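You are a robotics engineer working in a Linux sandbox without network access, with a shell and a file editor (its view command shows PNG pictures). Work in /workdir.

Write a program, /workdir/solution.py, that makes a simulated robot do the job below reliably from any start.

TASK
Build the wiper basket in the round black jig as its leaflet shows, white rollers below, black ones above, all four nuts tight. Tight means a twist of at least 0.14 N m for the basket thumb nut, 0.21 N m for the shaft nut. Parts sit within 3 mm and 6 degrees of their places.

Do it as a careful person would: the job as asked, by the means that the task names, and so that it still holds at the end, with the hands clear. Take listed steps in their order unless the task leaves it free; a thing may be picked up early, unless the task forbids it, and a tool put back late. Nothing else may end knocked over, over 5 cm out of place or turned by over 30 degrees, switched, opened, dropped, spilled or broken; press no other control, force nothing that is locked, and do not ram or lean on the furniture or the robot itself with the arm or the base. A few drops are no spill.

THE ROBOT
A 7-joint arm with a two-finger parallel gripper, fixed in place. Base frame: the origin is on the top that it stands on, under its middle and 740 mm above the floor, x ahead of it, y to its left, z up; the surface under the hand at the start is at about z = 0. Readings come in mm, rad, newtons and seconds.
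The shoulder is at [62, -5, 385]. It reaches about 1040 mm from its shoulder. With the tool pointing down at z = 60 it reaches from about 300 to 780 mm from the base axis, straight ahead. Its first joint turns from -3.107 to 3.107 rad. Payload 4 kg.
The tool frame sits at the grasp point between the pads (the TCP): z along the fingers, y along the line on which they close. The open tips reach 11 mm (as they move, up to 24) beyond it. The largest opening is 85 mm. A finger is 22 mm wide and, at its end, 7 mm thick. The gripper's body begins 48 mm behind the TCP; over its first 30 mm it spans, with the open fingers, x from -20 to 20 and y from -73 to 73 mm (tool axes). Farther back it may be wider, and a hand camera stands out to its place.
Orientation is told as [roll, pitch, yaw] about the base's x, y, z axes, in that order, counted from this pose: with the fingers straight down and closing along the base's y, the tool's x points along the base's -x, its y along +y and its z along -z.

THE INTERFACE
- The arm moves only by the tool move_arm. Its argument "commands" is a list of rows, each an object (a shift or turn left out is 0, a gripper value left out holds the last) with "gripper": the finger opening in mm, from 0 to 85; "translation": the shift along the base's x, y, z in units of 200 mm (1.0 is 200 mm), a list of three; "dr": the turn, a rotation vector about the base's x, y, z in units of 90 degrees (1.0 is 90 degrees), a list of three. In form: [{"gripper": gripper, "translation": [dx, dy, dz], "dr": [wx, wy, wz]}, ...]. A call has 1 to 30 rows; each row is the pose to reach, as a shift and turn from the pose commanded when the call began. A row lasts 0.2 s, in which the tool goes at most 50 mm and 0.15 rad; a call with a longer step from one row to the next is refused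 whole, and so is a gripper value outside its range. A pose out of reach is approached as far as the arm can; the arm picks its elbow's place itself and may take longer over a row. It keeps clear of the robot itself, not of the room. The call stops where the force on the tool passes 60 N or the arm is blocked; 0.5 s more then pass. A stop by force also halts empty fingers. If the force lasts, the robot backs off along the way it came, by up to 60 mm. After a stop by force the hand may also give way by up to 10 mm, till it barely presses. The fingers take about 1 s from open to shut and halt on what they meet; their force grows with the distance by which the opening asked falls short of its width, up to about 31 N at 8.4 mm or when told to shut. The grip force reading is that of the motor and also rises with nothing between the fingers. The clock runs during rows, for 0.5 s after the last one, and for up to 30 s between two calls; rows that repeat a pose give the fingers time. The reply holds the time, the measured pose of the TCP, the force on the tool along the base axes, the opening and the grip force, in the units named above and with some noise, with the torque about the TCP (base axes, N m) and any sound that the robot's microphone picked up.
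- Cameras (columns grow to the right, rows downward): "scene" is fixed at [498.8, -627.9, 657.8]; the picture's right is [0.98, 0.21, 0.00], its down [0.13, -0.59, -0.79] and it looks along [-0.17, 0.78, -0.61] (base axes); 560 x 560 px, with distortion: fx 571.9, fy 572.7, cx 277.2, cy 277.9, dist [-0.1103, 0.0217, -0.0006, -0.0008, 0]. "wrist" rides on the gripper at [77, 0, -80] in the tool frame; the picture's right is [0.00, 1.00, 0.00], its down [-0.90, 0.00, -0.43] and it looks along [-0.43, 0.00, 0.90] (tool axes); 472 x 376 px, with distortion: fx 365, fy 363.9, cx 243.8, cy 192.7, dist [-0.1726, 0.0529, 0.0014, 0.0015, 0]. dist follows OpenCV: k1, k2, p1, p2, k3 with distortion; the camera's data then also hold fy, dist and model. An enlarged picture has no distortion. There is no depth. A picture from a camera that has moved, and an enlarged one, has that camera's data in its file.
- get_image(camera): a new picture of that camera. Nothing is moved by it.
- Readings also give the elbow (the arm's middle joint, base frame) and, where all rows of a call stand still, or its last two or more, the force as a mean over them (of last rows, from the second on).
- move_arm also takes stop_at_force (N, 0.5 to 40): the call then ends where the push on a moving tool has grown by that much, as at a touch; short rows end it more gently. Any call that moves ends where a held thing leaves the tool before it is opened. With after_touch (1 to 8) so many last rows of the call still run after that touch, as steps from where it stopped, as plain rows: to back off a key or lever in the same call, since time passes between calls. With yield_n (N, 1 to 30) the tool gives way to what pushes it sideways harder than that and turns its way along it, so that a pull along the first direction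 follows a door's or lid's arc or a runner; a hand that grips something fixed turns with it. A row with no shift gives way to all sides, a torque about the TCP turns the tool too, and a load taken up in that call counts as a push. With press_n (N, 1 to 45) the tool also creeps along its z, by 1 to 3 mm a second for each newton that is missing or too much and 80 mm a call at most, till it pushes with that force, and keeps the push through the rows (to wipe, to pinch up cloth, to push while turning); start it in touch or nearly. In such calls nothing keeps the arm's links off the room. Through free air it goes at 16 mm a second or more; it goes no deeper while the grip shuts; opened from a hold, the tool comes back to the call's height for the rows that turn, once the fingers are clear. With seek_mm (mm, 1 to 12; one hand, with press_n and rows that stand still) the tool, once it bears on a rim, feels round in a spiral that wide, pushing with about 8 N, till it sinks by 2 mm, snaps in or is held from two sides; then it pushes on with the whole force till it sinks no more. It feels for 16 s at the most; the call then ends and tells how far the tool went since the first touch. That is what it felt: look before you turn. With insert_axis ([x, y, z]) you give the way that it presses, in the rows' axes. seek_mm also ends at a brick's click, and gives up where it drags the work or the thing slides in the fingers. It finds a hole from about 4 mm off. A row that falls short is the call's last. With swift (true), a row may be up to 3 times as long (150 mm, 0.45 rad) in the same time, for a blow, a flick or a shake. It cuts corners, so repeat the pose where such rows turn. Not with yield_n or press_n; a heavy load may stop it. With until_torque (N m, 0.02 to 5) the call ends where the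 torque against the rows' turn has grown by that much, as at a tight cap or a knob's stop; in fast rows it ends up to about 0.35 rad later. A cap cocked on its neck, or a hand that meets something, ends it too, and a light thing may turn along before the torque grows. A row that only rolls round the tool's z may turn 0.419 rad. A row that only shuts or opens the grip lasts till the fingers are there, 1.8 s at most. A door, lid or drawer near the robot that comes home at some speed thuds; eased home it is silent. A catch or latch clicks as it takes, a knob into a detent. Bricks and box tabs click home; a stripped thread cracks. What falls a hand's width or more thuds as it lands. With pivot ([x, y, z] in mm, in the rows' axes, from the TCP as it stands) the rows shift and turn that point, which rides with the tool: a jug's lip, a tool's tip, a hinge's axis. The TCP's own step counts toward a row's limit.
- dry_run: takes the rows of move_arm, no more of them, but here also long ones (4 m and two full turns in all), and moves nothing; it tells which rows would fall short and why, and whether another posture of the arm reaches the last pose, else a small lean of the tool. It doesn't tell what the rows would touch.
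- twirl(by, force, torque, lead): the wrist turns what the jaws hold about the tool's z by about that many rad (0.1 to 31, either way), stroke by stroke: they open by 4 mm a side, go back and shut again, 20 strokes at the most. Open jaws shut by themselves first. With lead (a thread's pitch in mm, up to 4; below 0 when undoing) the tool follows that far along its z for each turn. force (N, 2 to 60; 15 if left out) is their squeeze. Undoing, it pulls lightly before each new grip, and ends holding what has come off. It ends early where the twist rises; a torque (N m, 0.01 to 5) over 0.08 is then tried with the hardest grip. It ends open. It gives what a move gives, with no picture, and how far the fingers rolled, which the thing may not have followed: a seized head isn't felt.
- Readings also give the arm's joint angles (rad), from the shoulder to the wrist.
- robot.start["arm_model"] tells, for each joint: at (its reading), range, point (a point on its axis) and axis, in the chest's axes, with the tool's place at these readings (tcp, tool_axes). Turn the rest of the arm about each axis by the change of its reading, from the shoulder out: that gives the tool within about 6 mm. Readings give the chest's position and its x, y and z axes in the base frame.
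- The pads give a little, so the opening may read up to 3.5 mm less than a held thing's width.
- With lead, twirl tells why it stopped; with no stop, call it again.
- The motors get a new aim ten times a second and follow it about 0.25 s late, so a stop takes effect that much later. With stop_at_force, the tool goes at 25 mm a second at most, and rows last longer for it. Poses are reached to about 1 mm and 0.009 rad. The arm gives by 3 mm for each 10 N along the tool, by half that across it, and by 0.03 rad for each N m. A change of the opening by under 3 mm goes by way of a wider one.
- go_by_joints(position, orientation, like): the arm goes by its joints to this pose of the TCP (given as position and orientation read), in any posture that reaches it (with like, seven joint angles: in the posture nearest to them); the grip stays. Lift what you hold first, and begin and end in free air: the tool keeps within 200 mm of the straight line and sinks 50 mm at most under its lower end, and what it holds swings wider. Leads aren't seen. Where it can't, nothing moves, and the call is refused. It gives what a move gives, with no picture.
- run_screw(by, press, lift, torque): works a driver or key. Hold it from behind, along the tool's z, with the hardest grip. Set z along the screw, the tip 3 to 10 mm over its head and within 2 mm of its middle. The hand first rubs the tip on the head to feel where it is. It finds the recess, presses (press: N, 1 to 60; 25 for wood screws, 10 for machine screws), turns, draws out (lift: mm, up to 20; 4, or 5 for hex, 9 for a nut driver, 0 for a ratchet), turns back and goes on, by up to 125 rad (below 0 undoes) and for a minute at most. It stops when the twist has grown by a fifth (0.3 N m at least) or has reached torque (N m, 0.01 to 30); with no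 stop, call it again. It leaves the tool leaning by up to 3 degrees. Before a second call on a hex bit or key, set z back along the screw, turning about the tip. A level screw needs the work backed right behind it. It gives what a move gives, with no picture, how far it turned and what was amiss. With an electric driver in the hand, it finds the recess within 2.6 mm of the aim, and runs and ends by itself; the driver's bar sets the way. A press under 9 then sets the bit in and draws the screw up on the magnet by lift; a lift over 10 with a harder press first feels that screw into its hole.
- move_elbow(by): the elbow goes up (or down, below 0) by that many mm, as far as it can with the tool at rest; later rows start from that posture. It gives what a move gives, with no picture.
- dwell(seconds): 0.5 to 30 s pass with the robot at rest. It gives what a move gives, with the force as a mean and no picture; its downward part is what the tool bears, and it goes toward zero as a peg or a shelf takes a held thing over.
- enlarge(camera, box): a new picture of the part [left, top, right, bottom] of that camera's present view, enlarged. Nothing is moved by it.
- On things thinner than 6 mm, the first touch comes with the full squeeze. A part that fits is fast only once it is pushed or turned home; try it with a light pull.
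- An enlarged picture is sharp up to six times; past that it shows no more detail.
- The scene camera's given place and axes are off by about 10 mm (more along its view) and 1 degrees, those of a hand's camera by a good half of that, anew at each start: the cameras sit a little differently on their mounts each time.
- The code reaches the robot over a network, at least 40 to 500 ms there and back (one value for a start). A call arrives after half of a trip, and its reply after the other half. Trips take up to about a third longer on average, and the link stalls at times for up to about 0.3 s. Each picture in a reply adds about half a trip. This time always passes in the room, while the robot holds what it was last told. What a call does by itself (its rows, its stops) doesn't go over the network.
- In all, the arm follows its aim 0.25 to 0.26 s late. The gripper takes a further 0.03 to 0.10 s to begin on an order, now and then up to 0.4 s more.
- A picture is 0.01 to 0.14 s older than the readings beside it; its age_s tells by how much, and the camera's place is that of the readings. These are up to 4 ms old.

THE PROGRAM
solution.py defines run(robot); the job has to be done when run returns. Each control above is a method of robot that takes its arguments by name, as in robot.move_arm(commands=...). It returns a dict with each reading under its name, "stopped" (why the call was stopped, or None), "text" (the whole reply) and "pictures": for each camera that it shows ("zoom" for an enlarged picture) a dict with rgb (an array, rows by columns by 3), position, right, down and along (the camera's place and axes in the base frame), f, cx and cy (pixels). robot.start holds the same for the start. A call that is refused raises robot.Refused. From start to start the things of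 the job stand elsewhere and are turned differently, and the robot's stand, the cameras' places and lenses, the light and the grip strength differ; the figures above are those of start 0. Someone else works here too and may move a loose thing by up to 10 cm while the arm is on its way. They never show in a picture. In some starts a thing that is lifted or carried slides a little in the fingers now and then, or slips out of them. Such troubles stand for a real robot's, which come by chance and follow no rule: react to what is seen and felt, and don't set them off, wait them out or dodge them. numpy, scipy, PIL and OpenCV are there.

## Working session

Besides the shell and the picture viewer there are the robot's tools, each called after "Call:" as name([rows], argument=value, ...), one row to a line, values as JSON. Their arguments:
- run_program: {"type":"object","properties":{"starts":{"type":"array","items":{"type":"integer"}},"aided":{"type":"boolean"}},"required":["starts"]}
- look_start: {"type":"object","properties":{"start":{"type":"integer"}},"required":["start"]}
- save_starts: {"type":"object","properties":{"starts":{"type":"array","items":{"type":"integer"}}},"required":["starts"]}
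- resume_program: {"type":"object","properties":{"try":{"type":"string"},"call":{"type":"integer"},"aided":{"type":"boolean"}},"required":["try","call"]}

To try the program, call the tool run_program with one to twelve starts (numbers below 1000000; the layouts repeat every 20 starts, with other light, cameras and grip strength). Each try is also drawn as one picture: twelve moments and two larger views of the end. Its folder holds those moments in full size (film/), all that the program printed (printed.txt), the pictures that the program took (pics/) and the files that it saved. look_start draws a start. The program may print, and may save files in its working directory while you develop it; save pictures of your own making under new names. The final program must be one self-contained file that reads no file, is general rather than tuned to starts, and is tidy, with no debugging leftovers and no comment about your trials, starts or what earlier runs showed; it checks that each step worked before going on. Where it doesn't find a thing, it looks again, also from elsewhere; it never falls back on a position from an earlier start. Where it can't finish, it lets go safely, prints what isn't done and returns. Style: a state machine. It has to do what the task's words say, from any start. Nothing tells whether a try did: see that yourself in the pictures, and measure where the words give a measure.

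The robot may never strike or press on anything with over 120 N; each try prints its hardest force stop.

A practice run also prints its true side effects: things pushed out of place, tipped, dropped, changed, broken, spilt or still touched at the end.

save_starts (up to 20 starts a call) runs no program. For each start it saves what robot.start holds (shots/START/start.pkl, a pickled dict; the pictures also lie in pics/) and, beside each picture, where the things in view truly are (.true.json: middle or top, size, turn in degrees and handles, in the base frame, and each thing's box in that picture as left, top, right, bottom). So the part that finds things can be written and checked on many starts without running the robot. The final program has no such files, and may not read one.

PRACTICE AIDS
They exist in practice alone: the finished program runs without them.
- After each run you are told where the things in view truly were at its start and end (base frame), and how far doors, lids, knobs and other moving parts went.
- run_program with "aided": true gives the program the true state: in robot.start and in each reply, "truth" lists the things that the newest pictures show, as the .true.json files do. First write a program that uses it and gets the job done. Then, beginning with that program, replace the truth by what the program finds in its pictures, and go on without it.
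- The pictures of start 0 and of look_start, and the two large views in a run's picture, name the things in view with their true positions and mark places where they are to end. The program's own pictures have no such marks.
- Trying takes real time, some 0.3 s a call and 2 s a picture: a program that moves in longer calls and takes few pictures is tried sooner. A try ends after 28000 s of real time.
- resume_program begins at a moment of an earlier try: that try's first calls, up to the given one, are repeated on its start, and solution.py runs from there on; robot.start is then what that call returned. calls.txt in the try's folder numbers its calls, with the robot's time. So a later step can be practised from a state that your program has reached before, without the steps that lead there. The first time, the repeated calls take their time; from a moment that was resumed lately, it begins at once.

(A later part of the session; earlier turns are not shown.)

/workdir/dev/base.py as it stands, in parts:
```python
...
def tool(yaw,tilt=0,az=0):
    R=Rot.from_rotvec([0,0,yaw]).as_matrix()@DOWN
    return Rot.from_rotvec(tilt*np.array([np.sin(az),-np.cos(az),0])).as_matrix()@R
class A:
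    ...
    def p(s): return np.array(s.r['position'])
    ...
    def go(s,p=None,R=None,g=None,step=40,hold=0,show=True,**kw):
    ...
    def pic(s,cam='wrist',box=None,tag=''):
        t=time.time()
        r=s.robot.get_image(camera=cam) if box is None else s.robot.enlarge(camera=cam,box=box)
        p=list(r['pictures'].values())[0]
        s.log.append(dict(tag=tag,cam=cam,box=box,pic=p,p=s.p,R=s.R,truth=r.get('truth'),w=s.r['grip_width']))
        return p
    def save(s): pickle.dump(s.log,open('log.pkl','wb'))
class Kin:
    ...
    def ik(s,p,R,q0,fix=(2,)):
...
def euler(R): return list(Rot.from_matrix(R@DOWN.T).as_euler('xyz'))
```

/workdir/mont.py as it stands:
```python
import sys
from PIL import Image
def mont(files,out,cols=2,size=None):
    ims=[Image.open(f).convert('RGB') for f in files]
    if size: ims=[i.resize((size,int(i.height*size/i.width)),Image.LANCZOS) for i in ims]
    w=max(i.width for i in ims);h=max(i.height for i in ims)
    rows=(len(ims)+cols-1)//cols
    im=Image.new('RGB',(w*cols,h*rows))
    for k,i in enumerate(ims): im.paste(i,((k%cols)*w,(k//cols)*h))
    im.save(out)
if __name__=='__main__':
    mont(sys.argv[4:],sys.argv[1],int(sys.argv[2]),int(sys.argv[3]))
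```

```bash
cd /workdir; cat > dev/cam.py <<'E'
import numpy as np, cv2, pickle
from scipy.spatial.transform import Rotation as Rot
from scipy.optimize import least_squares
np.set_printoptions(precision=3,suppress=True,linewidth=160)
class Cam:
    def __init__(s,p,corr=None):
        s.rgb=p['rgb']; s.c=np.array(p['position'],float); s.M=np.array([p['right'],p['down'],p['along']],float)
        u,_,v=np.linalg.svd(s.M); s.M=u@v
        s.f=np.array([p['f'],p.get('fy',p['f'])]); s.pp=np.array([p['cx'],p['cy']]); s.k=np.array(p.get('dist',np.zeros(5)),float)
        if corr is not None:
            s.c=s.c+s.M.T@corr[:3]; s.M=Rot.from_rotvec(corr[3:6]).as_matrix().T@s.M
    def proj(s,X):
        q=(np.asarray(X,float)-s.c)@s.M.T; x=q[...,0]/q[...,2]; y=q[...,1]/q[...,2]; r=x*x+y*y; k=s.k
        g=1+k[0]*r+k[1]*r*r+k[4]*r**3
        return np.stack([x*g+2*k[2]*x*y+k[3]*(r+2*x*x),y*g+k[2]*(r+2*y*y)+2*k[3]*x*y],-1)*s.f+s.pp
    def ray(s,uv):
        uv=np.asarray(uv,float); K=np.array([[s.f[0],0,s.pp[0]],[0,s.f[1],s.pp[1]],[0,0,1]])
        n=cv2.undistortPointsIter(uv.reshape(-1,1,2),K,s.k,None,None,(3,30,1e-9)).reshape(uv.shape)
        return np.concatenate([n,np.ones(n.shape[:-1]+(1,))],-1)@s.M
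    def hit(s,uv,z):
        d=s.ray(uv); return s.c+d*((z-s.c[2])/d[...,2])[...,None]
E
cat > dev/cal1.py <<'E'
exec(open('dev/cam.py').read())
L=[l for l in pickle.load(open('runs/004_start19/log.pkl','rb')) if l['tag']=='jig']
obs=[]
for l in L:
    c=Cam(l['pic']); g=c.rgb.astype(np.float32).mean(2)
    yy,xx=np.mgrid[:g.shape[0],:g.shape[1]]
    P=c.hit(np.stack([xx,yy],-1),8); m=np.hypot(P[...,0]-480,P[...,1]-165)<75
    bg=cv2.medianBlur(g.astype(np.uint8),41).astype(np.float32); d=g-bg
    n,lab,st,ce=cv2.connectedComponentsWithStats(((d>40)&m).astype(np.uint8))
    pts=[]
    for i in range(1,n):
        pk=np.percentile(d[lab==i],70); mm=cv2.dilate((lab==i).astype(np.uint8),np.ones((5,5)))>0
        w=np.clip((d/pk-.3)/.4,0,1)*mm
        u=np.array([(w*xx).sum(),(w*yy).sum()])/w.sum(); X=c.hit(u,9)
        area=st[i,4]*((X-c.c)@c.M[2]/365)**2
        if 50<area<130 and 45<np.hypot(X[0]-483,X[1]-165)<72: pts.append((u,X,area))
    obs.append(pts); print([ (p[1][:2].round(1).tolist(),int(p[2])) for p in pts])
ref=np.array([p[1] for p in obs[0]])
O=[(i,int(np.argmin(np.linalg.norm(ref-p[1],axis=1))),p[0]) for i,ps in enumerate(obs) for p in ps if np.linalg.norm(ref-p[1],axis=1).min()<20]
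def res(x):
    X=x[6:].reshape(-1,3); C=[Cam(l['pic'],x[:6]) for l in L]
    return np.concatenate([(C[i].proj(X[j])-u)*((X[j]-C[i].c)@C[i].M[2])/365 for i,j,u in O])
r=least_squares(res,np.r_[np.zeros(6),ref.ravel()],loss='soft_l1',f_scale=.3)
print(r.x[:6],r.x[6:].reshape(-1,3)); e=res(r.x).reshape(-1,2); print(e.std(0))
for i in range(len(L)): print(i,e[[o[0]==i for o in O]].ravel())
X=r.x[6:].reshape(-1,3); print(X.mean(0),np.linalg.norm(X-X.mean(0),axis=1))
for l in L:
    c=Cam(l['pic']); print((c.c-l['p'])@l['R'],(c.M@l['R']).ravel())
E
python3 dev/cal1.py
```

```text
[([435.4, 197.0], 69), ([459.4, 107.4], 68)]
[([456.9, 110.6], 74), ([432.5, 200.1], 69)]
[([457.6, 114.7], 78), ([433.3, 204.3], 71)]
[([435.5, 197.2], 71), ([459.5, 107.6], 72)]
[([439.8, 198.1], 72), ([529.4, 173.8], 78), ([464.0, 107.8], 72)]
[([441.0, 202.3], 75), ([465.5, 112.3], 77), ([530.9, 178.0], 80)]
[([436.2, 197.2], 79), ([460.4, 108.1], 80)]
[([436.4, 197.0], 61), ([460.6, 108.3], 68)]
[([458.3, 106.4], 52)]
[([459.0, 105.3], 65), ([434.7, 196.0], 70)]
[([437.5, 197.3], 60), ([461.1, 107.5], 64)]
[([434.3, 199.0], 75), ([458.4, 109.0], 68)]
[([434.5, 195.2], 69), ([458.5, 106.3], 77)]
[([433.9, 196.7], 90), ([458.1, 106.9], 78)]
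[([437.1, 197.2], 59), ([460.7, 108.2], 62)]
[-3.787 -0.809 -8.203  0.004  0.001 -0.001] [[435.047 202.403   9.779]
 [460.229 110.263  10.265]]
[0.188 0.152]
0 [-0.073 -0.087  0.129 -0.182]
1 [-0.028  0.173 -0.088  0.065]
2 [-0.057  0.031  0.053 -0.191]
3 [ 0.058  0.017  0.184 -0.002]
4 [-0.057 -0.05  -0.172 -0.331]
5 [-0.09   0.242  0.041 -0.061]
6 [ 0.102 -0.1    0.073 -0.079]
7 [ 0.042 -0.163 -0.096  0.009]
8 [-0.116  0.41 ]
9 [-0.2    0.219 -0.419  0.15 ]
10 [0.071 0.26  0.034 0.013]
11 [ 0.156 -0.022  0.026 -0.066]
12 [-0.004  0.011  0.539  0.015]
13 [-0.326 -0.088  0.46   0.024]
14 [ 0.042  0.075 -0.116 -0.122]
[447.638 156.333  10.022] [47.76 47.76]
[ 77.098  -0.174 -80.455] [ 0.001  1.     0.    -0.903  0.001 -0.429 -0.429 -0.     0.903]
[ 77.041  -0.436 -80.322] [ 0.001  1.     0.    -0.903  0.001 -0.43  -0.43   0.     0.903]
[ 76.387  -0.545 -80.546] [ 0.002  1.     0.001 -0.903  0.002 -0.43  -0.43  -0.     0.903]
[ 77.433  -0.396 -80.558] [ 0.002  1.     0.    -0.903  0.002 -0.429 -0.429  0.001  0.903]
[ 76.827   0.572 -80.598] [ 0.001  1.     0.    -0.903  0.001 -0.43  -0.43   0.001  0.903]
[ 76.538   0.495 -80.61 ] [ 0.001  1.    -0.001 -0.903  0.001 -0.43  -0.43   0.002  0.903]
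[ 77.625  -0.157 -80.496] [ 0.003  1.    -0.    -0.904  0.002 -0.429 -0.429  0.001  0.904]
[ 77.566  -0.776 -80.747] [ 0.003  1.    -0.001 -0.903  0.002 -0.43  -0.43   0.002  0.903]
[ 76.829  -0.243 -80.657] [ 0.002  1.    -0.001 -0.903  0.001 -0.429 -0.429  0.001  0.903]
[ 77.403   0.201 -80.789] [ 0.002  1.    -0.001 -0.904  0.001 -0.428 -0.428  0.001  0.904]
[ 77.493  -0.538 -80.598] [ 0.001  1.    -0.001 -0.903  0.001 -0.43  -0.43   0.001  0.903]
[ 77.034  -0.452 -80.402] [ 0.002  1.    -0.    -0.903  0.002 -0.429 -0.429  0.001  0.903]
[ 77.151  -0.099 -80.669] [ 0.001  1.     0.    -0.904  0.001 -0.428 -0.428  0.     0.904]
[ 77.173  -0.161 -80.587] [ 0.002  1.    -0.    -0.904  0.002 -0.428 -0.428  0.001  0.904]
[ 77.164  -0.225 -80.746] [ 0.     1.    -0.002 -0.903 -0.    -0.429 -0.429  0.001  0.903]
```

```bash
cd /workdir; cat dev/base.py dev/cam.py > solution.py; cat >> solution.py <<'E'
CORR=np.array([-3.787,-0.809,-8.203,0.004,0.001,-0.001])
def run(robot):
    a=A(robot); k=Kin(robot.start)
    p=np.array([490,165,330.]); R=tool(3.5)
    q,e=k.ik(p,R,[0.3,.6,0,1.6,0,1,0])
    a.r=robot.go_by_joints(position=list(p),orientation=euler(R),like=list(q))
    def cam_now():
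        R=a.R; M=np.array([[0,1,0],[-.903,0,-.43],[-.43,0,.903]])@R.T
        return Cam(dict(rgb=None,position=a.p+R@[77,0,-80.5],right=M[0],down=M[1],along=M[2],f=365,cx=243.8,cy=192.7,dist=[-0.1726,0.0529,0.0014,0.0015,0]),CORR)
    def zoom(X,rad,tag):
        c=cam_now(); u=c.proj(X); h=365*rad/((X-c.c)@c.M[2])
        a.pic(box=[int(max(0,u[0]-h*1.25)),int(max(0,u[1]-h)),int(min(472,u[0]+h*1.25)),int(min(376,u[1]+h))],tag=tag); a.log[-1]['X']=np.array(X)
    def szoom(X,rad,tag):
        c=Cam(robot.start['pictures']['scene']); u=c.proj(X); h=c.f[0]*rad/((X-c.c)@c.M[2])
        a.pic('scene',box=[int(max(0,u[0]-h)),int(max(0,u[1]-h)),int(min(560,u[0]+h)),int(min(560,u[1]+h))],tag=tag)
    def view(X,yaw,tilt,dist,items,tag):
        X=np.array(X,float); R=tool(yaw,tilt,yaw)
        p=X-dist*(R@[-.43,0,.903])-R@[77,0,-80.5]
        a.go(p,R,hold=1)
        for Y,rad in items or [(X,24)]: zoom(np.array(Y,float),rad,tag)
    for g,yaw in [(85,3.5-.6),(24,3.5-.6),(24,3.5+1),(85,3.5+1)]:
        a.go([490,265,200],tool(yaw),g=g,hold=4); szoom(a.p+[0,0,100],160,'hand')
    szoom(np.array([0,0,80.]),250,'plate')
    a.go([490,265,150],tool(3.5))
    for X,tag in [((346,16,30),'white'),((559,244,30),'black'),((550,45,7),'dish'),((440,275,8),'thumb'),((395,216,13),'blue'),((437,-137,19),'spacer')]:
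        az=np.arctan2(X[1],X[0]-60)
        view(X,az+np.pi,0,190,[(X,32 if tag in('white','black','dish') else 24)],tag)
        view(X,az+np.pi+1.57,0.55,230,[(X,32 if tag in('white','black','dish') else 24)],tag)
        a.go(a.p+[0,0,60],show=False)
    X=np.array([520+12*np.cos(.98),356+12*np.sin(.98),8])
    view(X,3.8,0,200,[(X,60),(X,24)],'spider')
    view(X,3.8+1.57,0.55,230,[(X,60),(X,24)],'spider')
    X=np.array([476.,169,12]);view(X,3.5+1.57,0.55,230,[(X,60),(X,35)],'jig')
    a.go([560,280,250],tool(3.5+1.57))
    X=np.array([774+12*np.cos(0.67),254-12*np.sin(0.67),80])
    X=np.array([774-12*np.cos(0.67),254+12*np.sin(0.67),80])
    view(X+[0,0,20],3.5+2.2,0.5,290,[(X,100),(X+[0,0,60],50),(X+[0,0,65],24),(X+[0,0,-50],50)],'cage')
    a.go(a.p+[0,0,80])
    view(X+[0,0,60],3.5+2.2,0.1,220,[(X+[0,0,60],55),(X+[0,0,65],24)],'cage')
    a.save()
E
```

```text
(no output)
```

Call:
run_program(starts=[19], aided=true)

```text
start 19: the program ran to its end; ended at 88 s after 60 calls; force stops 0; side effects: none; picture: runs/005_start19/film.png
truly, at the start (base frame, mm): rod cage middle [774.0, 254.0, 77.0], turned -128.0 degrees; steel spider middle [520.0, 356.0, 9.0], turned -146.0 degrees; steel spider middle [685.0, 150.0, 9.0], turned -126.0 degrees; white wiper roller middle [346.0, 16.0, 25.0], turned -90.0 degrees; white wiper roller middle [380.0, 51.0, 25.0], turned 138.0 degrees; white wiper roller middle [463.0, -60.0, 33.0], turned 27.0 degrees; black wiper roller middle [258.0, -128.0, 25.0], turned 75.0 degrees; black wiper roller middle [559.0, 244.0, 25.0], turned -52.0 degrees; black wiper roller middle [333.0, -148.0, 25.0], turned 148.0 degrees; spacer tube middle [437.0, -137.0, 19.0], turned 40.0 degrees; spreader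 dish middle [550.0, 45.0, 7.0], turned -65.0 degrees; basket thumb nut middle [589.0, 299.0, 8.0], turned -46.0 degrees; basket thumb nut middle [440.0, 275.0, 8.0], turned 123.0 degrees; basket thumb nut middle [219.0, 109.0, 8.0], turned -139.0 degrees; shaft nut middle [395.0, 216.0, 13.0], turned -130.0 degrees; wiper basket leaflet middle [698.0, -95.0, 133.0], turned -136.0 degrees
truly, at the end (base frame, mm): rod cage middle [774.0, 254.0, 77.0], turned -128.0 degrees; steel spider middle [520.0, 356.0, 9.0], turned -146.0 degrees; steel spider middle [685.0, 150.0, 9.0], turned -126.0 degrees; white wiper roller middle [346.0, 16.0, 25.0], turned -90.0 degrees; white wiper roller middle [380.0, 51.0, 25.0], turned 138.0 degrees; white wiper roller middle [463.0, -60.0, 33.0], turned 27.0 degrees; black wiper roller middle [258.0, -128.0, 25.0], turned 75.0 degrees; black wiper roller middle [559.0, 244.0, 25.0], turned -52.0 degrees; black wiper roller middle [333.0, -148.0, 25.0], turned 148.0 degrees; spacer tube middle [437.0, -137.0, 19.0], turned 40.0 degrees; spreader dish middle [550.0, 45.0, 7.0], turned -65.0 degrees; basket thumb nut middle [589.0, 299.0, 8.0], turned -46.0 degrees; basket thumb nut middle [440.0, 275.0, 8.0], turned 123.0 degrees; basket thumb nut middle [219.0, 109.0, 8.0], turned -139.0 degrees; shaft nut middle [395.0, 216.0, 13.0], turned -130.0 degrees; vacuum grease carton middle [870.0, 177.0, 18.0], turned -155.0 degrees
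, 345.4, 105.8] F [0.1, 0.4, -0.1] T [-0.03, -0.01, -0.01] w 85.2 gf 0.0 q [1.058, 0.972, -0.08, 1.538, 0.648, 1.026, 0.63] stop None rerr [-0.001 -0.005  0.001]
go [399.  218.5 104.1] n 13 real 2.7 t 55.9 p [399.0, 218.6, 102.3] F [-0.3, -0.3, 0.2] T [-0.02, 0.05, 0.02] w 85.2 gf 0.0 q [0.56, 0.724, -0.01, 2.007, 0.01, 0.414, -0.014] stop None rerr [-0.002 -0.004  0.009]
go [348.9 287.6 110. ] n 12 real 2.4 t 59.3 p [349.0, 287.6, 111.4] F [-1.0, 0.1, -0.1] T [0.01, 0.03, 0.0] w 85.2 gf 0.1 q [1.094, 0.88, -0.045, 1.777, 0.642, 0.915, 0.51] stop None rerr [ 0.005 -0.004 -0.004]
go [ 441.4 -138.6  110.1] n 19 real 3.3 t 65.2 p [442.7, -141.0, 110.1] F [0.1, -0.1, -0.4] T [0.03, 0.02, 0.01] w 85.2 gf 0.2 q [-0.262, 0.712, 0.134, 1.99, -0.199, 0.459, 0.197] stop None rerr [-0.002 -0.007 -0.003]
go [466.1 -57.  116. ] n 12 real 2.6 t 68.7 p [465.4, -55.7, 115.3] F [0.3, 0.8, 0.2] T [-0.03, 0.0, 0.01] w 85.2 gf 0.1 q [0.279, 0.869, 0.117, 1.78, 0.501, 0.86, 0.628] stop None rerr [-0.002  0.001  0.005]
go [533.8 371.5 108.1] n 11 real 2.3 t 73.1 p [535.9, 372.2, 108.2] F [-0.2, 0.0, -0.4] T [-0.02, -0.01, -0.01] w 85.2 gf 0.1 q [0.661, 1.011, -0.002, 1.213, 0.002, 0.925, -0.002] stop None rerr [ 0.004 -0.005 -0.003]
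go [474.6 433.4 105. ] n 12 real 2.3 t 76.8 p [473.5, 432.0, 105.6] F [0.0, 0.4, 0.6] T [-0.02, -0.01, 0.0] w 85.2 gf 0.1 q [1.033, 1.162, -0.058, 1.03, 0.586, 1.246, 0.894] stop None rerr [-0.003  0.    -0.005]
go [446.2 248.8 109. ] n 5 real 1.4 t 79.0 p [447.0, 247.8, 108.7] F [0.1, 0.7, -0.4] T [0.01, 0.01, 0.02] w 85.2 gf 0.0 q [0.885, 0.944, 0.012, 1.597, 0.567, 0.979, 0.641] stop None rerr [ 0.002  0.001 -0.   ]
go [560. 280. 250.] n 5 real 1.4 t 81.1 p [560.7, 281.7, 251.0] F [0.0, -0.8, -0.7] T [-0.06, -0.04, 0.0] w 85.2 gf 0.1 q [0.354, 0.785, -0.307, 1.229, 0.232, 1.166, 1.258] stop None rerr [-0.001 -0.004  0.002]
go [657.1 332.4 236.3] n 6 real 1.5 t 83.1 p [656.5, 333.7, 235.0] F [0.4, 0.3, 0.3] T [-0.04, 0.0, -0.02] w 85.2 gf 0.1 q [0.644, 0.953, -0.173, 1.035, 0.7, 1.127, 1.524] stop None rerr [-0.004  0.001 -0.002]
go [656.5 333.7 315. ] n 2 real 1.0 t 85.2 p [656.2, 333.5, 314.4] F [-0.5, 0.0, -0.3] T [-0.04, -0.02, -0.02] w 85.2 gf 0.0 q [0.639, 0.88, -0.199, 0.922, 0.665, 1.285, 1.63] stop None rerr [-0.002 -0.002 -0.001]
go [740.1 277.6 255.8] n 3 real 2.2 t 87.3 p [736.9, 275.2, 255.5] F [0.5, 0.0, -0.5] T [-0.03, 0.02, -0.02] w 85.2 gf 0.1 q [0.419, 1.318, -0.342, 0.033, 0.431, 1.737, 2.142] stop None rerr [0.003 0.004 0.005]
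```

```bash
cd /workdir; f=(runs/005_start19/pics/*zoom.png); echo ${#f[@]}; python3 mont.py pics/a.png 3 0 ${f[@]:0:5}; python3 mont.py pics/b.png 4 0 ${f[@]:5:12};  python3 mont.py pics/c.png 4 0 ${f[@]:17:12}
```

```text
29
```

View /workdir/pics/a.png

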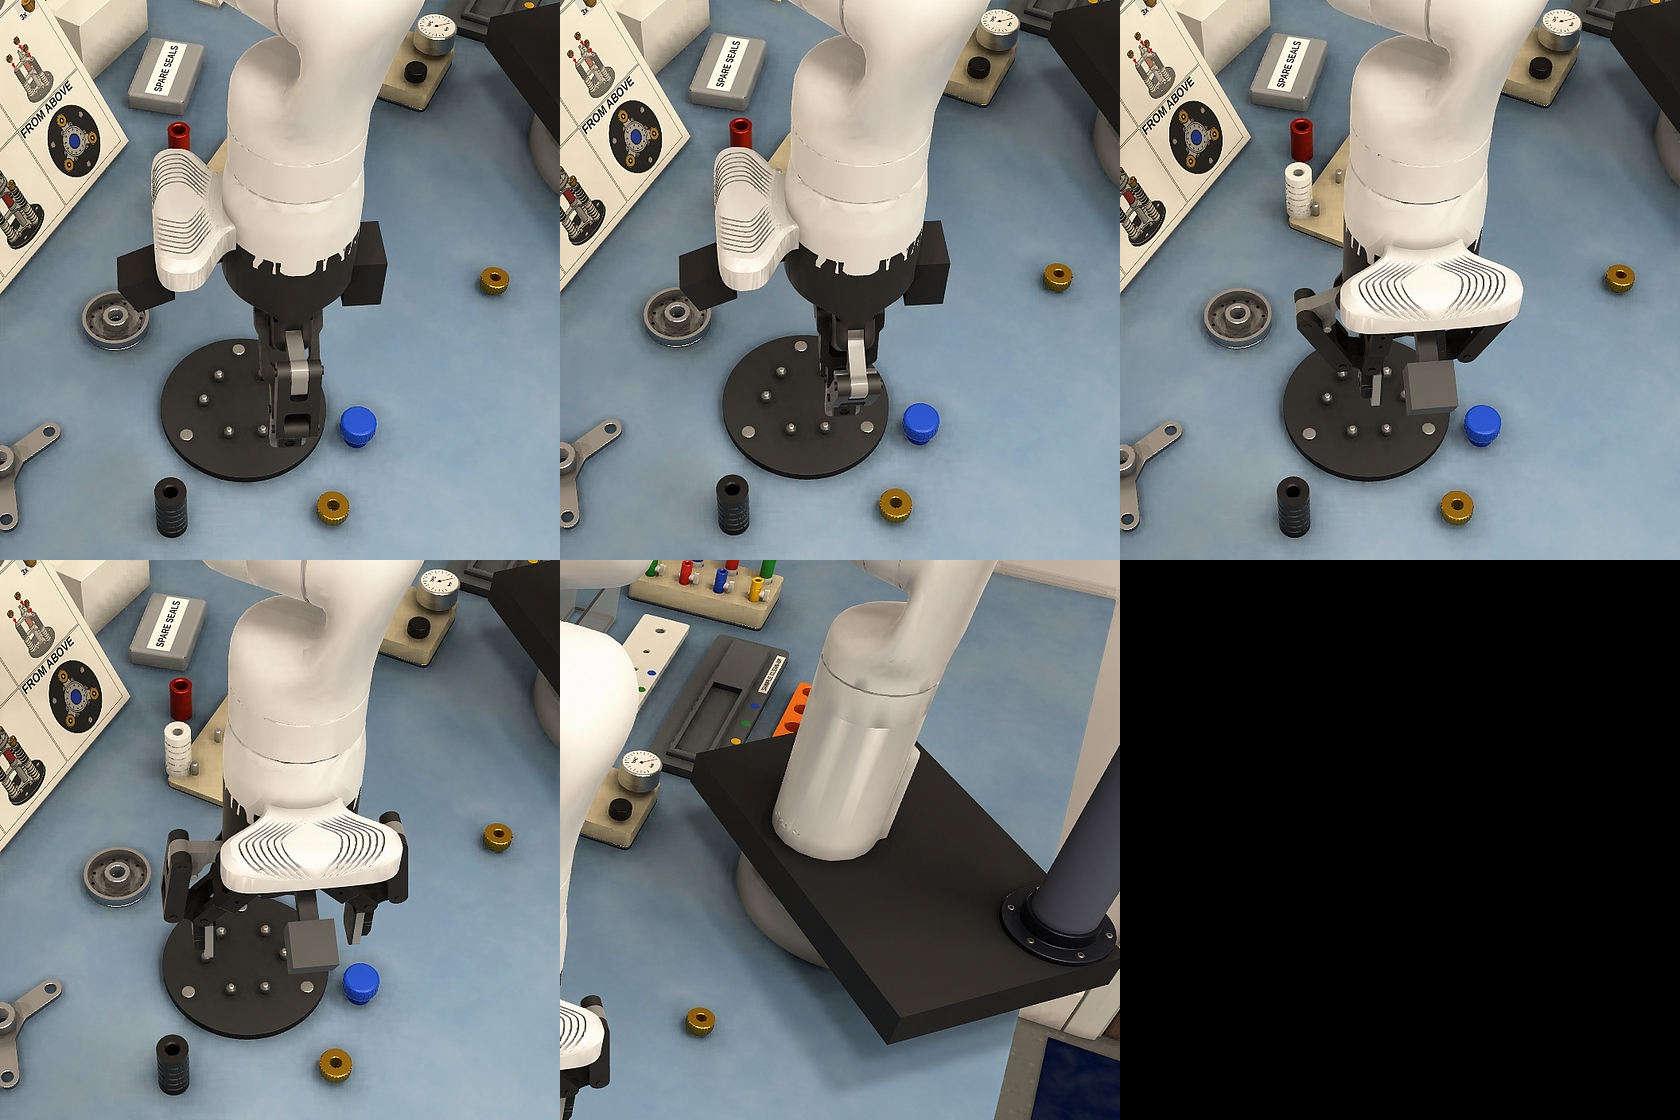

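View /workdir/pics/b.png

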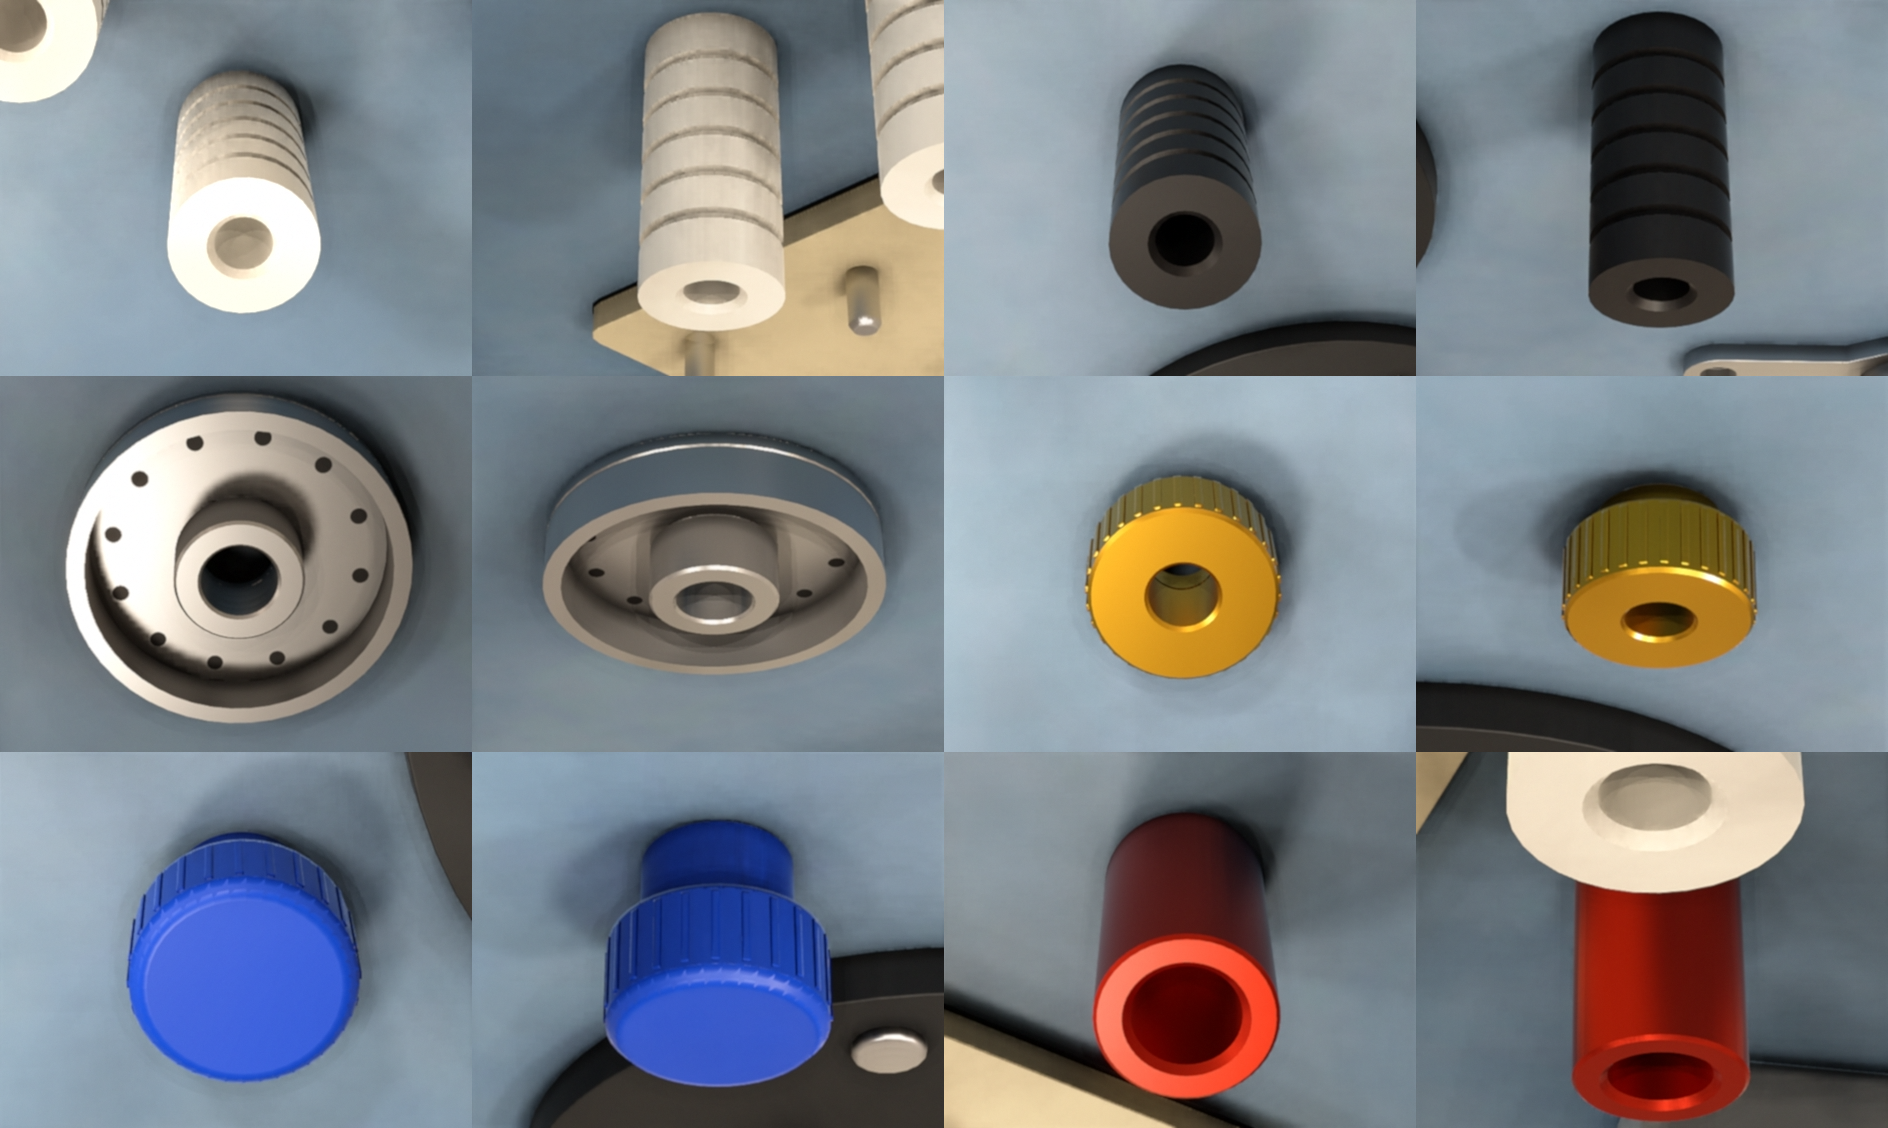

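View /workdir/pics/c.png

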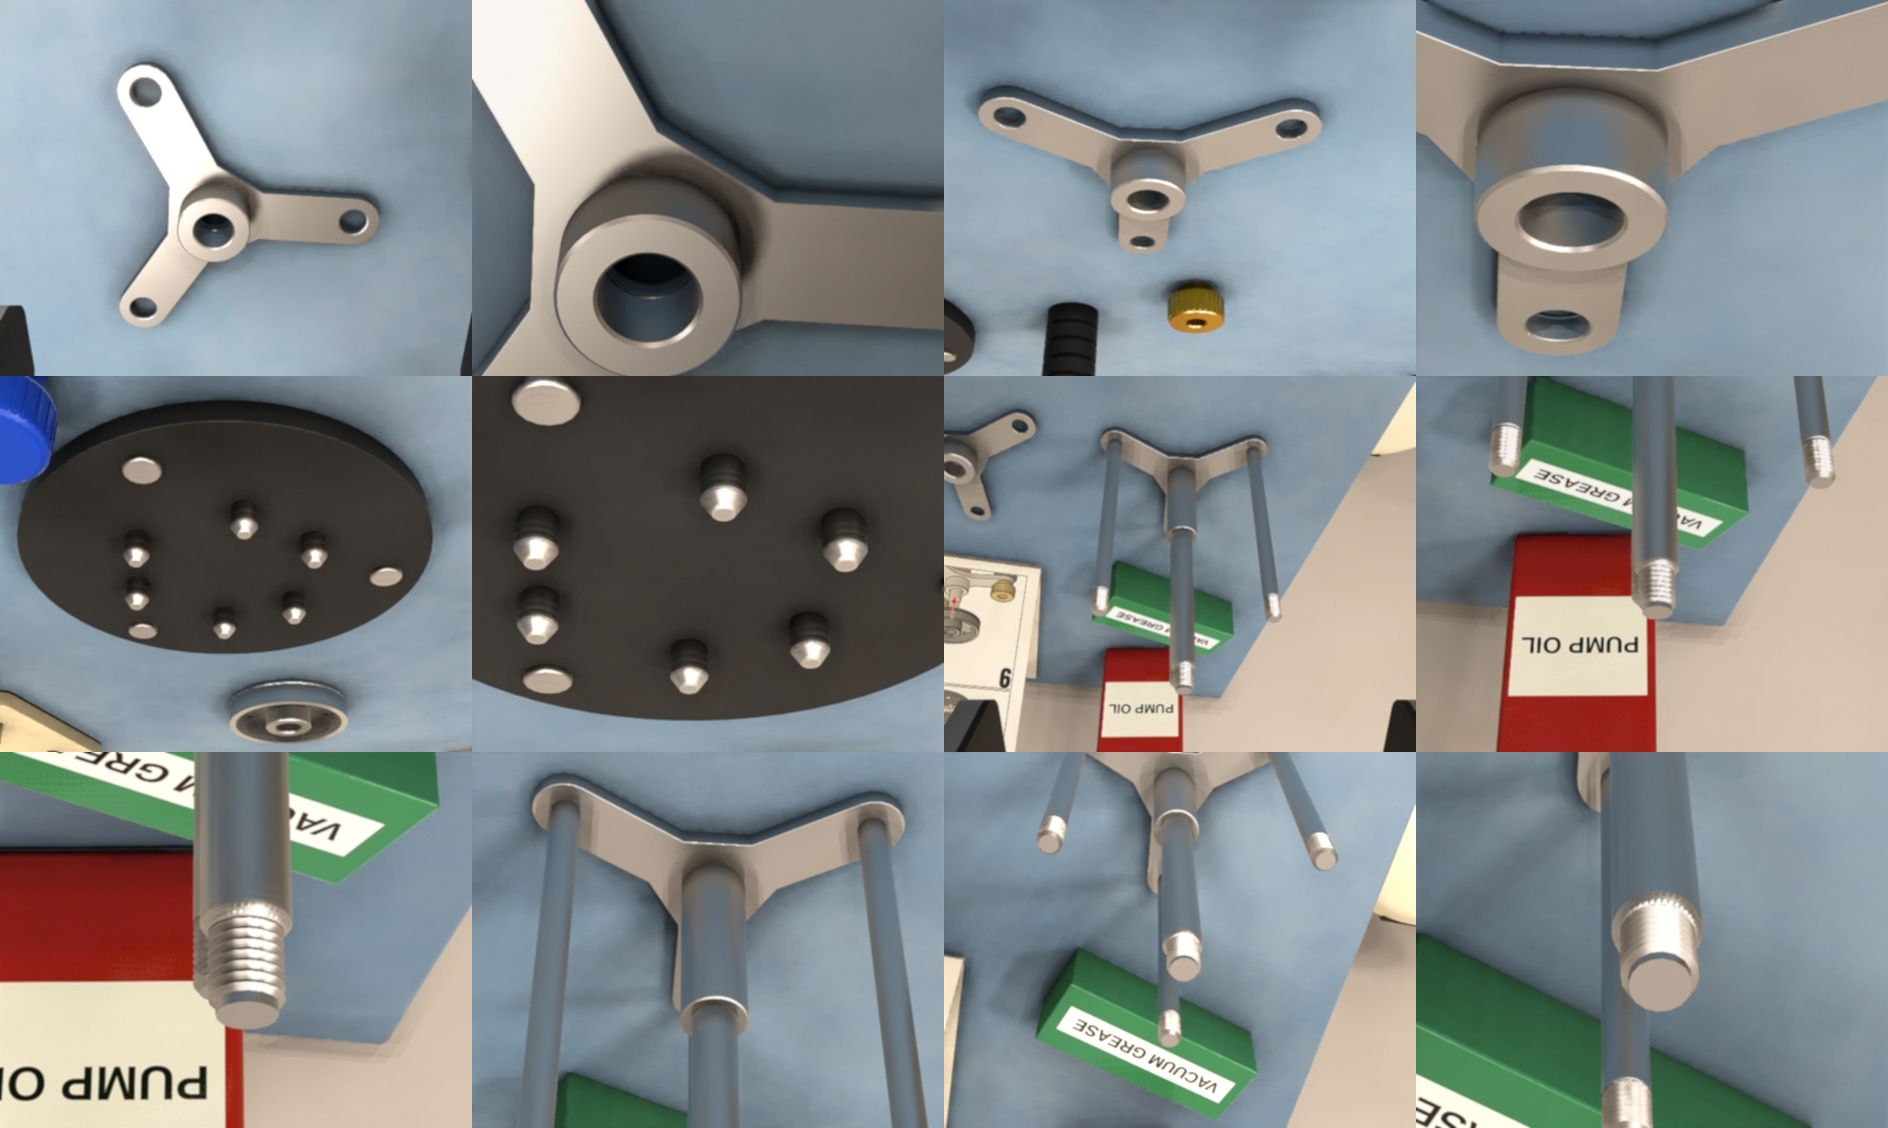

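```bash
cd /workdir; cat > dev/meas.py <<'E'
exec(open('dev/cam.py').read())
from scipy.ndimage import map_coordinates, gaussian_filter
CORR=np.array([-3.787,-0.809,-8.203,0.004,0.001,-0.001])
L=pickle.load(open('runs/005_start19/log.pkl','rb'))
def cams(tag): return [Cam(l['pic'],CORR) for l in L if l['tag']==tag]
def ortho(c,X,rad,n=440):
    g=np.linspace(-rad,rad,n); P=np.stack(np.broadcast_arrays(X[0]+g[None,:],X[1]-g[:,None],X[2]),-1)
    u=c.proj(P).astype(np.float32); return cv2.remap(c.rgb,u[...,0],u[...,1],cv2.INTER_CUBIC)
def radial(c,X,rmax):
    r=np.arange(1,rmax,.05); a=np.linspace(0,2*np.pi,90,endpoint=False)
    P=np.array(X)+r[:,None,None]*np.stack([np.cos(a),np.sin(a),0*a],-1)[None]
    u=c.proj(P); im=gaussian_filter(c.rgb.astype(float),(1,1,0))
    v=np.stack([map_coordinates(im[...,k],[u[...,1],u[...,0]],order=1) for k in range(3)],-1)
    return r,np.sqrt(np.linalg.norm(np.gradient(v,axis=0),axis=-1)).mean(1)
from scipy.optimize import minimize
from scipy.signal import find_peaks
def centre(c,X,R,rng=3):
    im=gaussian_filter(c.rgb.astype(float),(1.5,1.5,0)); G=np.sqrt(np.sqrt(sum(np.gradient(im,axis=k)**2 for k in (0,1)).sum(-1)))
    a=np.linspace(0,2*np.pi,90,endpoint=False); ring=np.stack([np.cos(a),np.sin(a),0*a],-1)
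    def f(x):
        u=c.proj(np.array([x[0],x[1],X[2]])+x[2]*ring); return -map_coordinates(G,[u[:,1],u[:,0]],order=1).mean()
    b=min(([X[0]+i,X[1]+j,R] for i in np.arange(-rng,rng,.25) for j in np.arange(-rng,rng,.25)),key=f)
    r=minimize(f,b,method='Nelder-Mead',options=dict(initial_simplex=np.array(b)+np.vstack([np.zeros(3),np.eye(3)*.1])))
    return r.x
def report(tag,idx,X,R,rmax,rng=3):
    C=cams(tag); pts=[]
    for i in idx:
        x=centre(C[i],X,R,rng); Y=np.array([x[0],x[1],X[2]]); r,g=radial(C[i],Y,rmax); pk,_=find_peaks(g,prominence=.2)
        print(tag,i,x,'edges',[(round(r[k],2),round(g[k],1)) for k in pk].__repr__().replace('np.float64',''))
        pts.append((C[i].c,(Y-C[i].c)/np.linalg.norm(Y-C[i].c)))
    if len(pts)>1:
        A=sum(np.eye(3)-np.outer(d,d) for _,d in pts); b=sum((np.eye(3)-np.outer(d,d))@p for p,d in pts); print('   tri',np.linalg.solve(A,b))
if __name__=='__main__':
    report('white',[0,1],(346,16,50),12,14); report('black',[0,1],(559,244,50),12,14)
    report('spacer',[0,1],(437,-137,39),11,13); report('dish',[0,1],(550,45,14),29,31); report('thumb',[0,1],(440,275,16),4.4,14); report('blue',[0,1],(395,216,26),12.5,16)
    for y in [0,60,120,180,240,300]:
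        a=np.radians(-146+y); print(y,np.array([520,356])+12*np.array([np.cos(a),np.sin(a)]))
    out=[ortho(cams('spider')[0],(520,356,5),80),ortho(cams('jig')[0],(476,169,8),80),ortho(cams('cage')[0],(774,254,5),80),ortho(cams('cage')[4],(774,254,129),80)]
    cv2.imwrite('pics/a.png',np.hstack(out)[...,::-1])
E
python3 dev/meas.py
```

```text
white 0 [346.061  15.594  12.092] edges [((2.05), (0.9)), ((4.25), (1.9)), ((12.1), (3.5))]
white 1 [346.724  14.897  12.105] edges [((2.9), (1.2)), ((5.85), (1.8)), ((12.1), (2.3))]
   tri [346.526  15.681  50.524]
black 0 [559.974 244.413  12.005] edges [((4.2), (1.2)), ((5.85), (2.1)), ((12.0), (2.8))]
black 1 [561.035 243.548  12.084] edges [((2.7), (0.9)), ((5.7), (1.5)), ((12.1), (2.4))]
   tri [560.383 244.659  50.73 ]
spacer 0 [ 437.455 -136.833   10.985] edges [((6.5), (2.2)), ((7.5), (2.7)), ((11.0), (3.6))]
spacer 1 [ 438.111 -137.299   11.071] edges [((6.85), (1.4)), ((11.1), (2.2))]
   tri [ 437.973 -136.926   39.348]
dish 0 [551.634  45.042  28.878] edges [((6.35), (2.5)), ((10.5), (2.0)), ((18.8), (1.2)), ((23.5), (1.2)), ((25.8), (3.1)), ((28.9), (3.9))]
dish 1 [551.313  47.184  28.78 ] edges [((2.6), (1.0)), ((3.95), (1.2)), ((8.75), (1.7)), ((13.45), (1.0)), ((18.95), (0.8)), ((25.75), (2.5)), ((28.8), (2.1))]
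   tri [551.34   45.054  12.848]
thumb 0 [440.512 275.07    4.508] edges [((4.5), (3.7)), ((12.0), (3.1))]
thumb 1 [441.383 274.75    4.291] edges [((4.3), (3.2)), ((12.1), (2.8))]
   tri [440.817 275.349  16.569]
blue 0 [395.43  214.98   12.495] edges [((12.5), (2.0))]
blue 1 [398.086 214.415  12.557] edges [((12.5), (2.0))]
   tri [396.511 215.913  27.561]
0 [510.052 349.29 ]
60 [520.837 344.029]
120 [530.786 350.74 ]
180 [529.948 362.71 ]
240 [519.163 367.971]
300 [509.214 361.26 ]
```

View /workdir/pics/a.png

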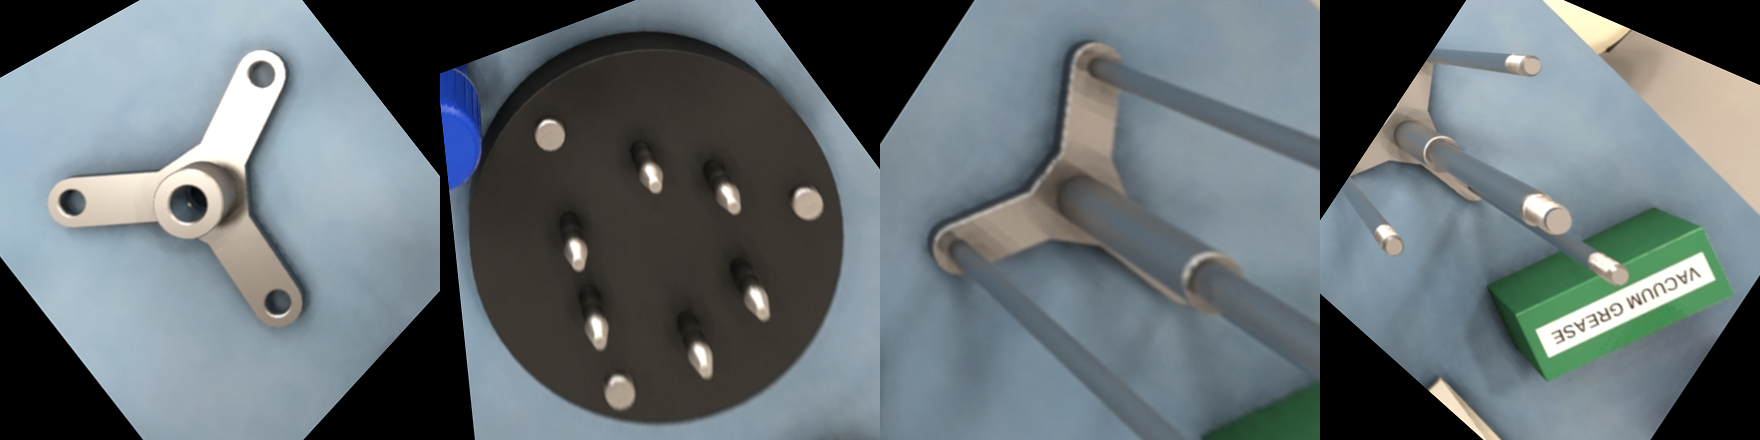

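```bash
cd /workdir; cat > dev/meas2.py <<'E'
__name__='x'
exec(open('dev/meas.py').read())
def w(px,py,X): return (X[0]+(px-219.5)*.3645,X[1]-(py-219.5)*.3645)
for p in [(262,73),(71,202),(279,301)]: report('spider',[0,2],(*w(*p,(520,356)),5.5),4.7,11,2)
report('spider',[1,3],(514.3,366,17.5),6.8,14,2)
C=cams('jig'); 
report('jig',[0],(475.5,163,8.5),68,72,2)
for p in [(550,134),(807,203),(620,392)]: report('jig',[0],(*w(p[0]-440,p[1],(476,169)),10),5,8,3)
c=C[1]
tops=np.array([(723,514),(846,566),(810,664),(689,688),(537,638),(536,564)])-[472,376]
for z in [18,19,20,21,22]:
    P=c.hit(tops.astype(float),z); m=P.mean(0); d=P-m; print(z,m,np.hypot(d[:,0],d[:,1]),np.degrees(np.arctan2(d[:,1],d[:,0])))
C=cams('cage')
def tri(obs):
    pts=[(c.c,c.ray(np.array(u,float))) for c,u in obs]; pts=[(p,d/np.linalg.norm(d)) for p,d in pts]
    A=sum(np.eye(3)-np.outer(d,d) for _,d in pts); b=sum((np.eye(3)-np.outer(d,d))@p for p,d in pts); return np.linalg.solve(A,b)
print('shaft',tri([(C[2],(247,1014-752)),(C[5],(1659-1416,980-752))]))
print('rodA',tri([(C[1],(1503-1416,470-376)),(C[4],(1049-944,843-752))]))
print('rodB',tri([(C[1],(1822-1416,481-376)),(C[4],(1325-944,859-752))]))
def side(c,X,hw,z0,z1,s=8):
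    d=c.c-np.array([*X[:2],0]); d[2]=0; d/=np.linalg.norm(d); t=np.array([-d[1],d[0],0])
    a=np.arange(-hw,hw,1/s); z=np.arange(z1,z0,-1/s)
    P=np.array([*X[:2],0])+a[None,:,None]*t+z[:,None,None]*np.array([0,0,1.])
    u=c.proj(P).astype(np.float32); im=cv2.remap(c.rgb,u[...,0],u[...,1],cv2.INTER_CUBIC).copy()
    for zz in range(int(z0),int(z1)):
        y=int((z1-zz)*s); cv2.line(im,(0,y),(12 if zz%5==0 else 5,y),(255,255,0))
        if zz%5==0: cv2.putText(im,str(zz),(14,y+4),0,.4,(255,255,0))
    for x in range(-hw,hw): cv2.line(im,(int((x+hw)*s),0),(int((x+hw)*s),12 if x%5==0 else 5),(255,255,0))
    return im
S=tri([(C[2],(247,1014-752)),(C[5],(1659-1416,980-752))]); B=tri([(C[1],(1822-1416,481-376)),(C[4],(1325-944,859-752))])
pin=cams('jig')[1].hit(tops[0].astype(float),20.5)
out=[side(C[2],S,15,115,165),side(C[1],B,15,95,145),side(C[3],S,15,25,75),side(cams('jig')[1],pin,15,-10,40),side(cams('thumb')[1],(440.8,275.3),15,-15,35),side(cams('blue')[1],(396.2,215.7),15,-10,40)]
cv2.imwrite('pics/a.png',np.hstack(out)[...,::-1])
# plate
import json
for s in [0,11,19,14]:
    c=Cam(pickle.load(open(f'shots/{s}/start.pkl','rb'))['pictures']['scene'])
    u={0:[(180,215),(96,345)],11:[(866-560,711-560),(958-560,761-560),(1015-560,734-560)],19:[(963-560,733-560),(1040-560,837-560)],14:[(437,772-560),(509,877-560)]}[s]
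    print(s,c.hit(np.array(u,float),100))
c=Cam([l for l in L if l['tag']=='plate'][0]['pic']); print(c.hit(np.array([(698-560,752-560),(900-560,1018-560),(1119-560,958-560),(915-560,745-560)],float),100), c.hit(np.array([(889-560,1043-560)],float),75))
E
python3 dev/meas2.py
```

```text
spider 0 [535.34  409.132   4.894] edges [((4.9), (3.5)), ((8.85), (2.0))]
spider 2 [535.271 409.358   4.545] edges [((4.65), (2.7)), ((9.0), (1.3))]
   tri [535.351 409.193   5.403]
spider 0 [466.651 362.639   4.726] edges [((4.8), (3.0)), ((8.9), (1.3))]
spider 2 [466.36  362.768   4.541] edges [((4.6), (2.7)), ((9.0), (1.4))]
   tri [466.475 362.543   5.28 ]
spider 0 [541.305 326.393   4.626] edges [((4.7), (2.6)), ((9.0), (1.1))]
spider 2 [541.431 326.219   4.277] edges [((4.5), (2.1)), ((9.4), (0.8))]
   tri [541.317 326.418   5.606]
spider 1 [514.396 365.893   6.571] edges [((6.55), (3.9)), ((11.9), (2.9)), ((12.85), (0.8))]
spider 3 [514.888 365.327   6.99 ] edges [((3.8), (1.0)), ((5.9), (1.8)), ((7.0), (3.0)), ((11.6), (2.3)), ((12.7), (1.6))]
   tri [514.52  365.948  17.893]
jig 0 [474.412 163.846  68.036] edges [((28.35), (0.6)), ((31.8), (0.6)), ((68.0), (1.7))]
jig 0 [435.444 202.263   5.386] edges [((5.4), (2.9))]
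jig 0 [527.903 177.733   5.477] edges [((5.55), (2.5))]
jig 0 [460.483 109.913   5.5  ] edges [((5.45), (2.1))]
18 [475.025 162.147  18.   ] [32.372 32.166 32.458 31.975 32.057 32.09 ] [ 100.596   49.771  -20.41   -69.934 -140.125  170.078]
19 [474.44  163.718  19.   ] [32.108 31.903 32.193 31.714 31.796 31.828] [ 100.596   49.771  -20.41   -69.934 -140.125  170.078]
20 [473.855 165.289  20.   ] [31.843 31.641 31.929 31.454 31.534 31.567] [ 100.596   49.771  -20.41   -69.934 -140.125  170.078]
21 [473.27 166.86  21.  ] [31.579 31.378 31.664 31.193 31.273 31.305] [ 100.596   49.771  -20.41   -69.934 -140.125  170.078]
22 [472.684 168.431  22.   ] [31.315 31.116 31.399 30.932 31.011 31.043] [ 100.596   49.771  -20.41   -69.934 -140.125  170.078]
shaft [764.306 263.218 156.554]
rodA [720.839 244.562 129.113]
rodB [771.038 310.471 128.834]
0 [[ 126.042  235.455  100.   ]
 [ 129.262 -121.125  100.   ]]
11 [[159.525 -75.55  100.   ]
 [ 98.869 196.753 100.   ]
 [-90.563 211.058 100.   ]]
19 [[ 106.281 -144.1    100.   ]
 [ 106.77   191.059  100.   ]]
14 [[ 139.435 -112.871  100.   ]
 [ 141.178  203.965  100.   ]]
[[  99.724 -153.327  100.   ]
 [ 100.717  204.818  100.   ]
 [-110.421  201.196  100.   ]
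 [-111.387 -100.369  100.   ]] [[104.511 209.396  75.   ]]
```

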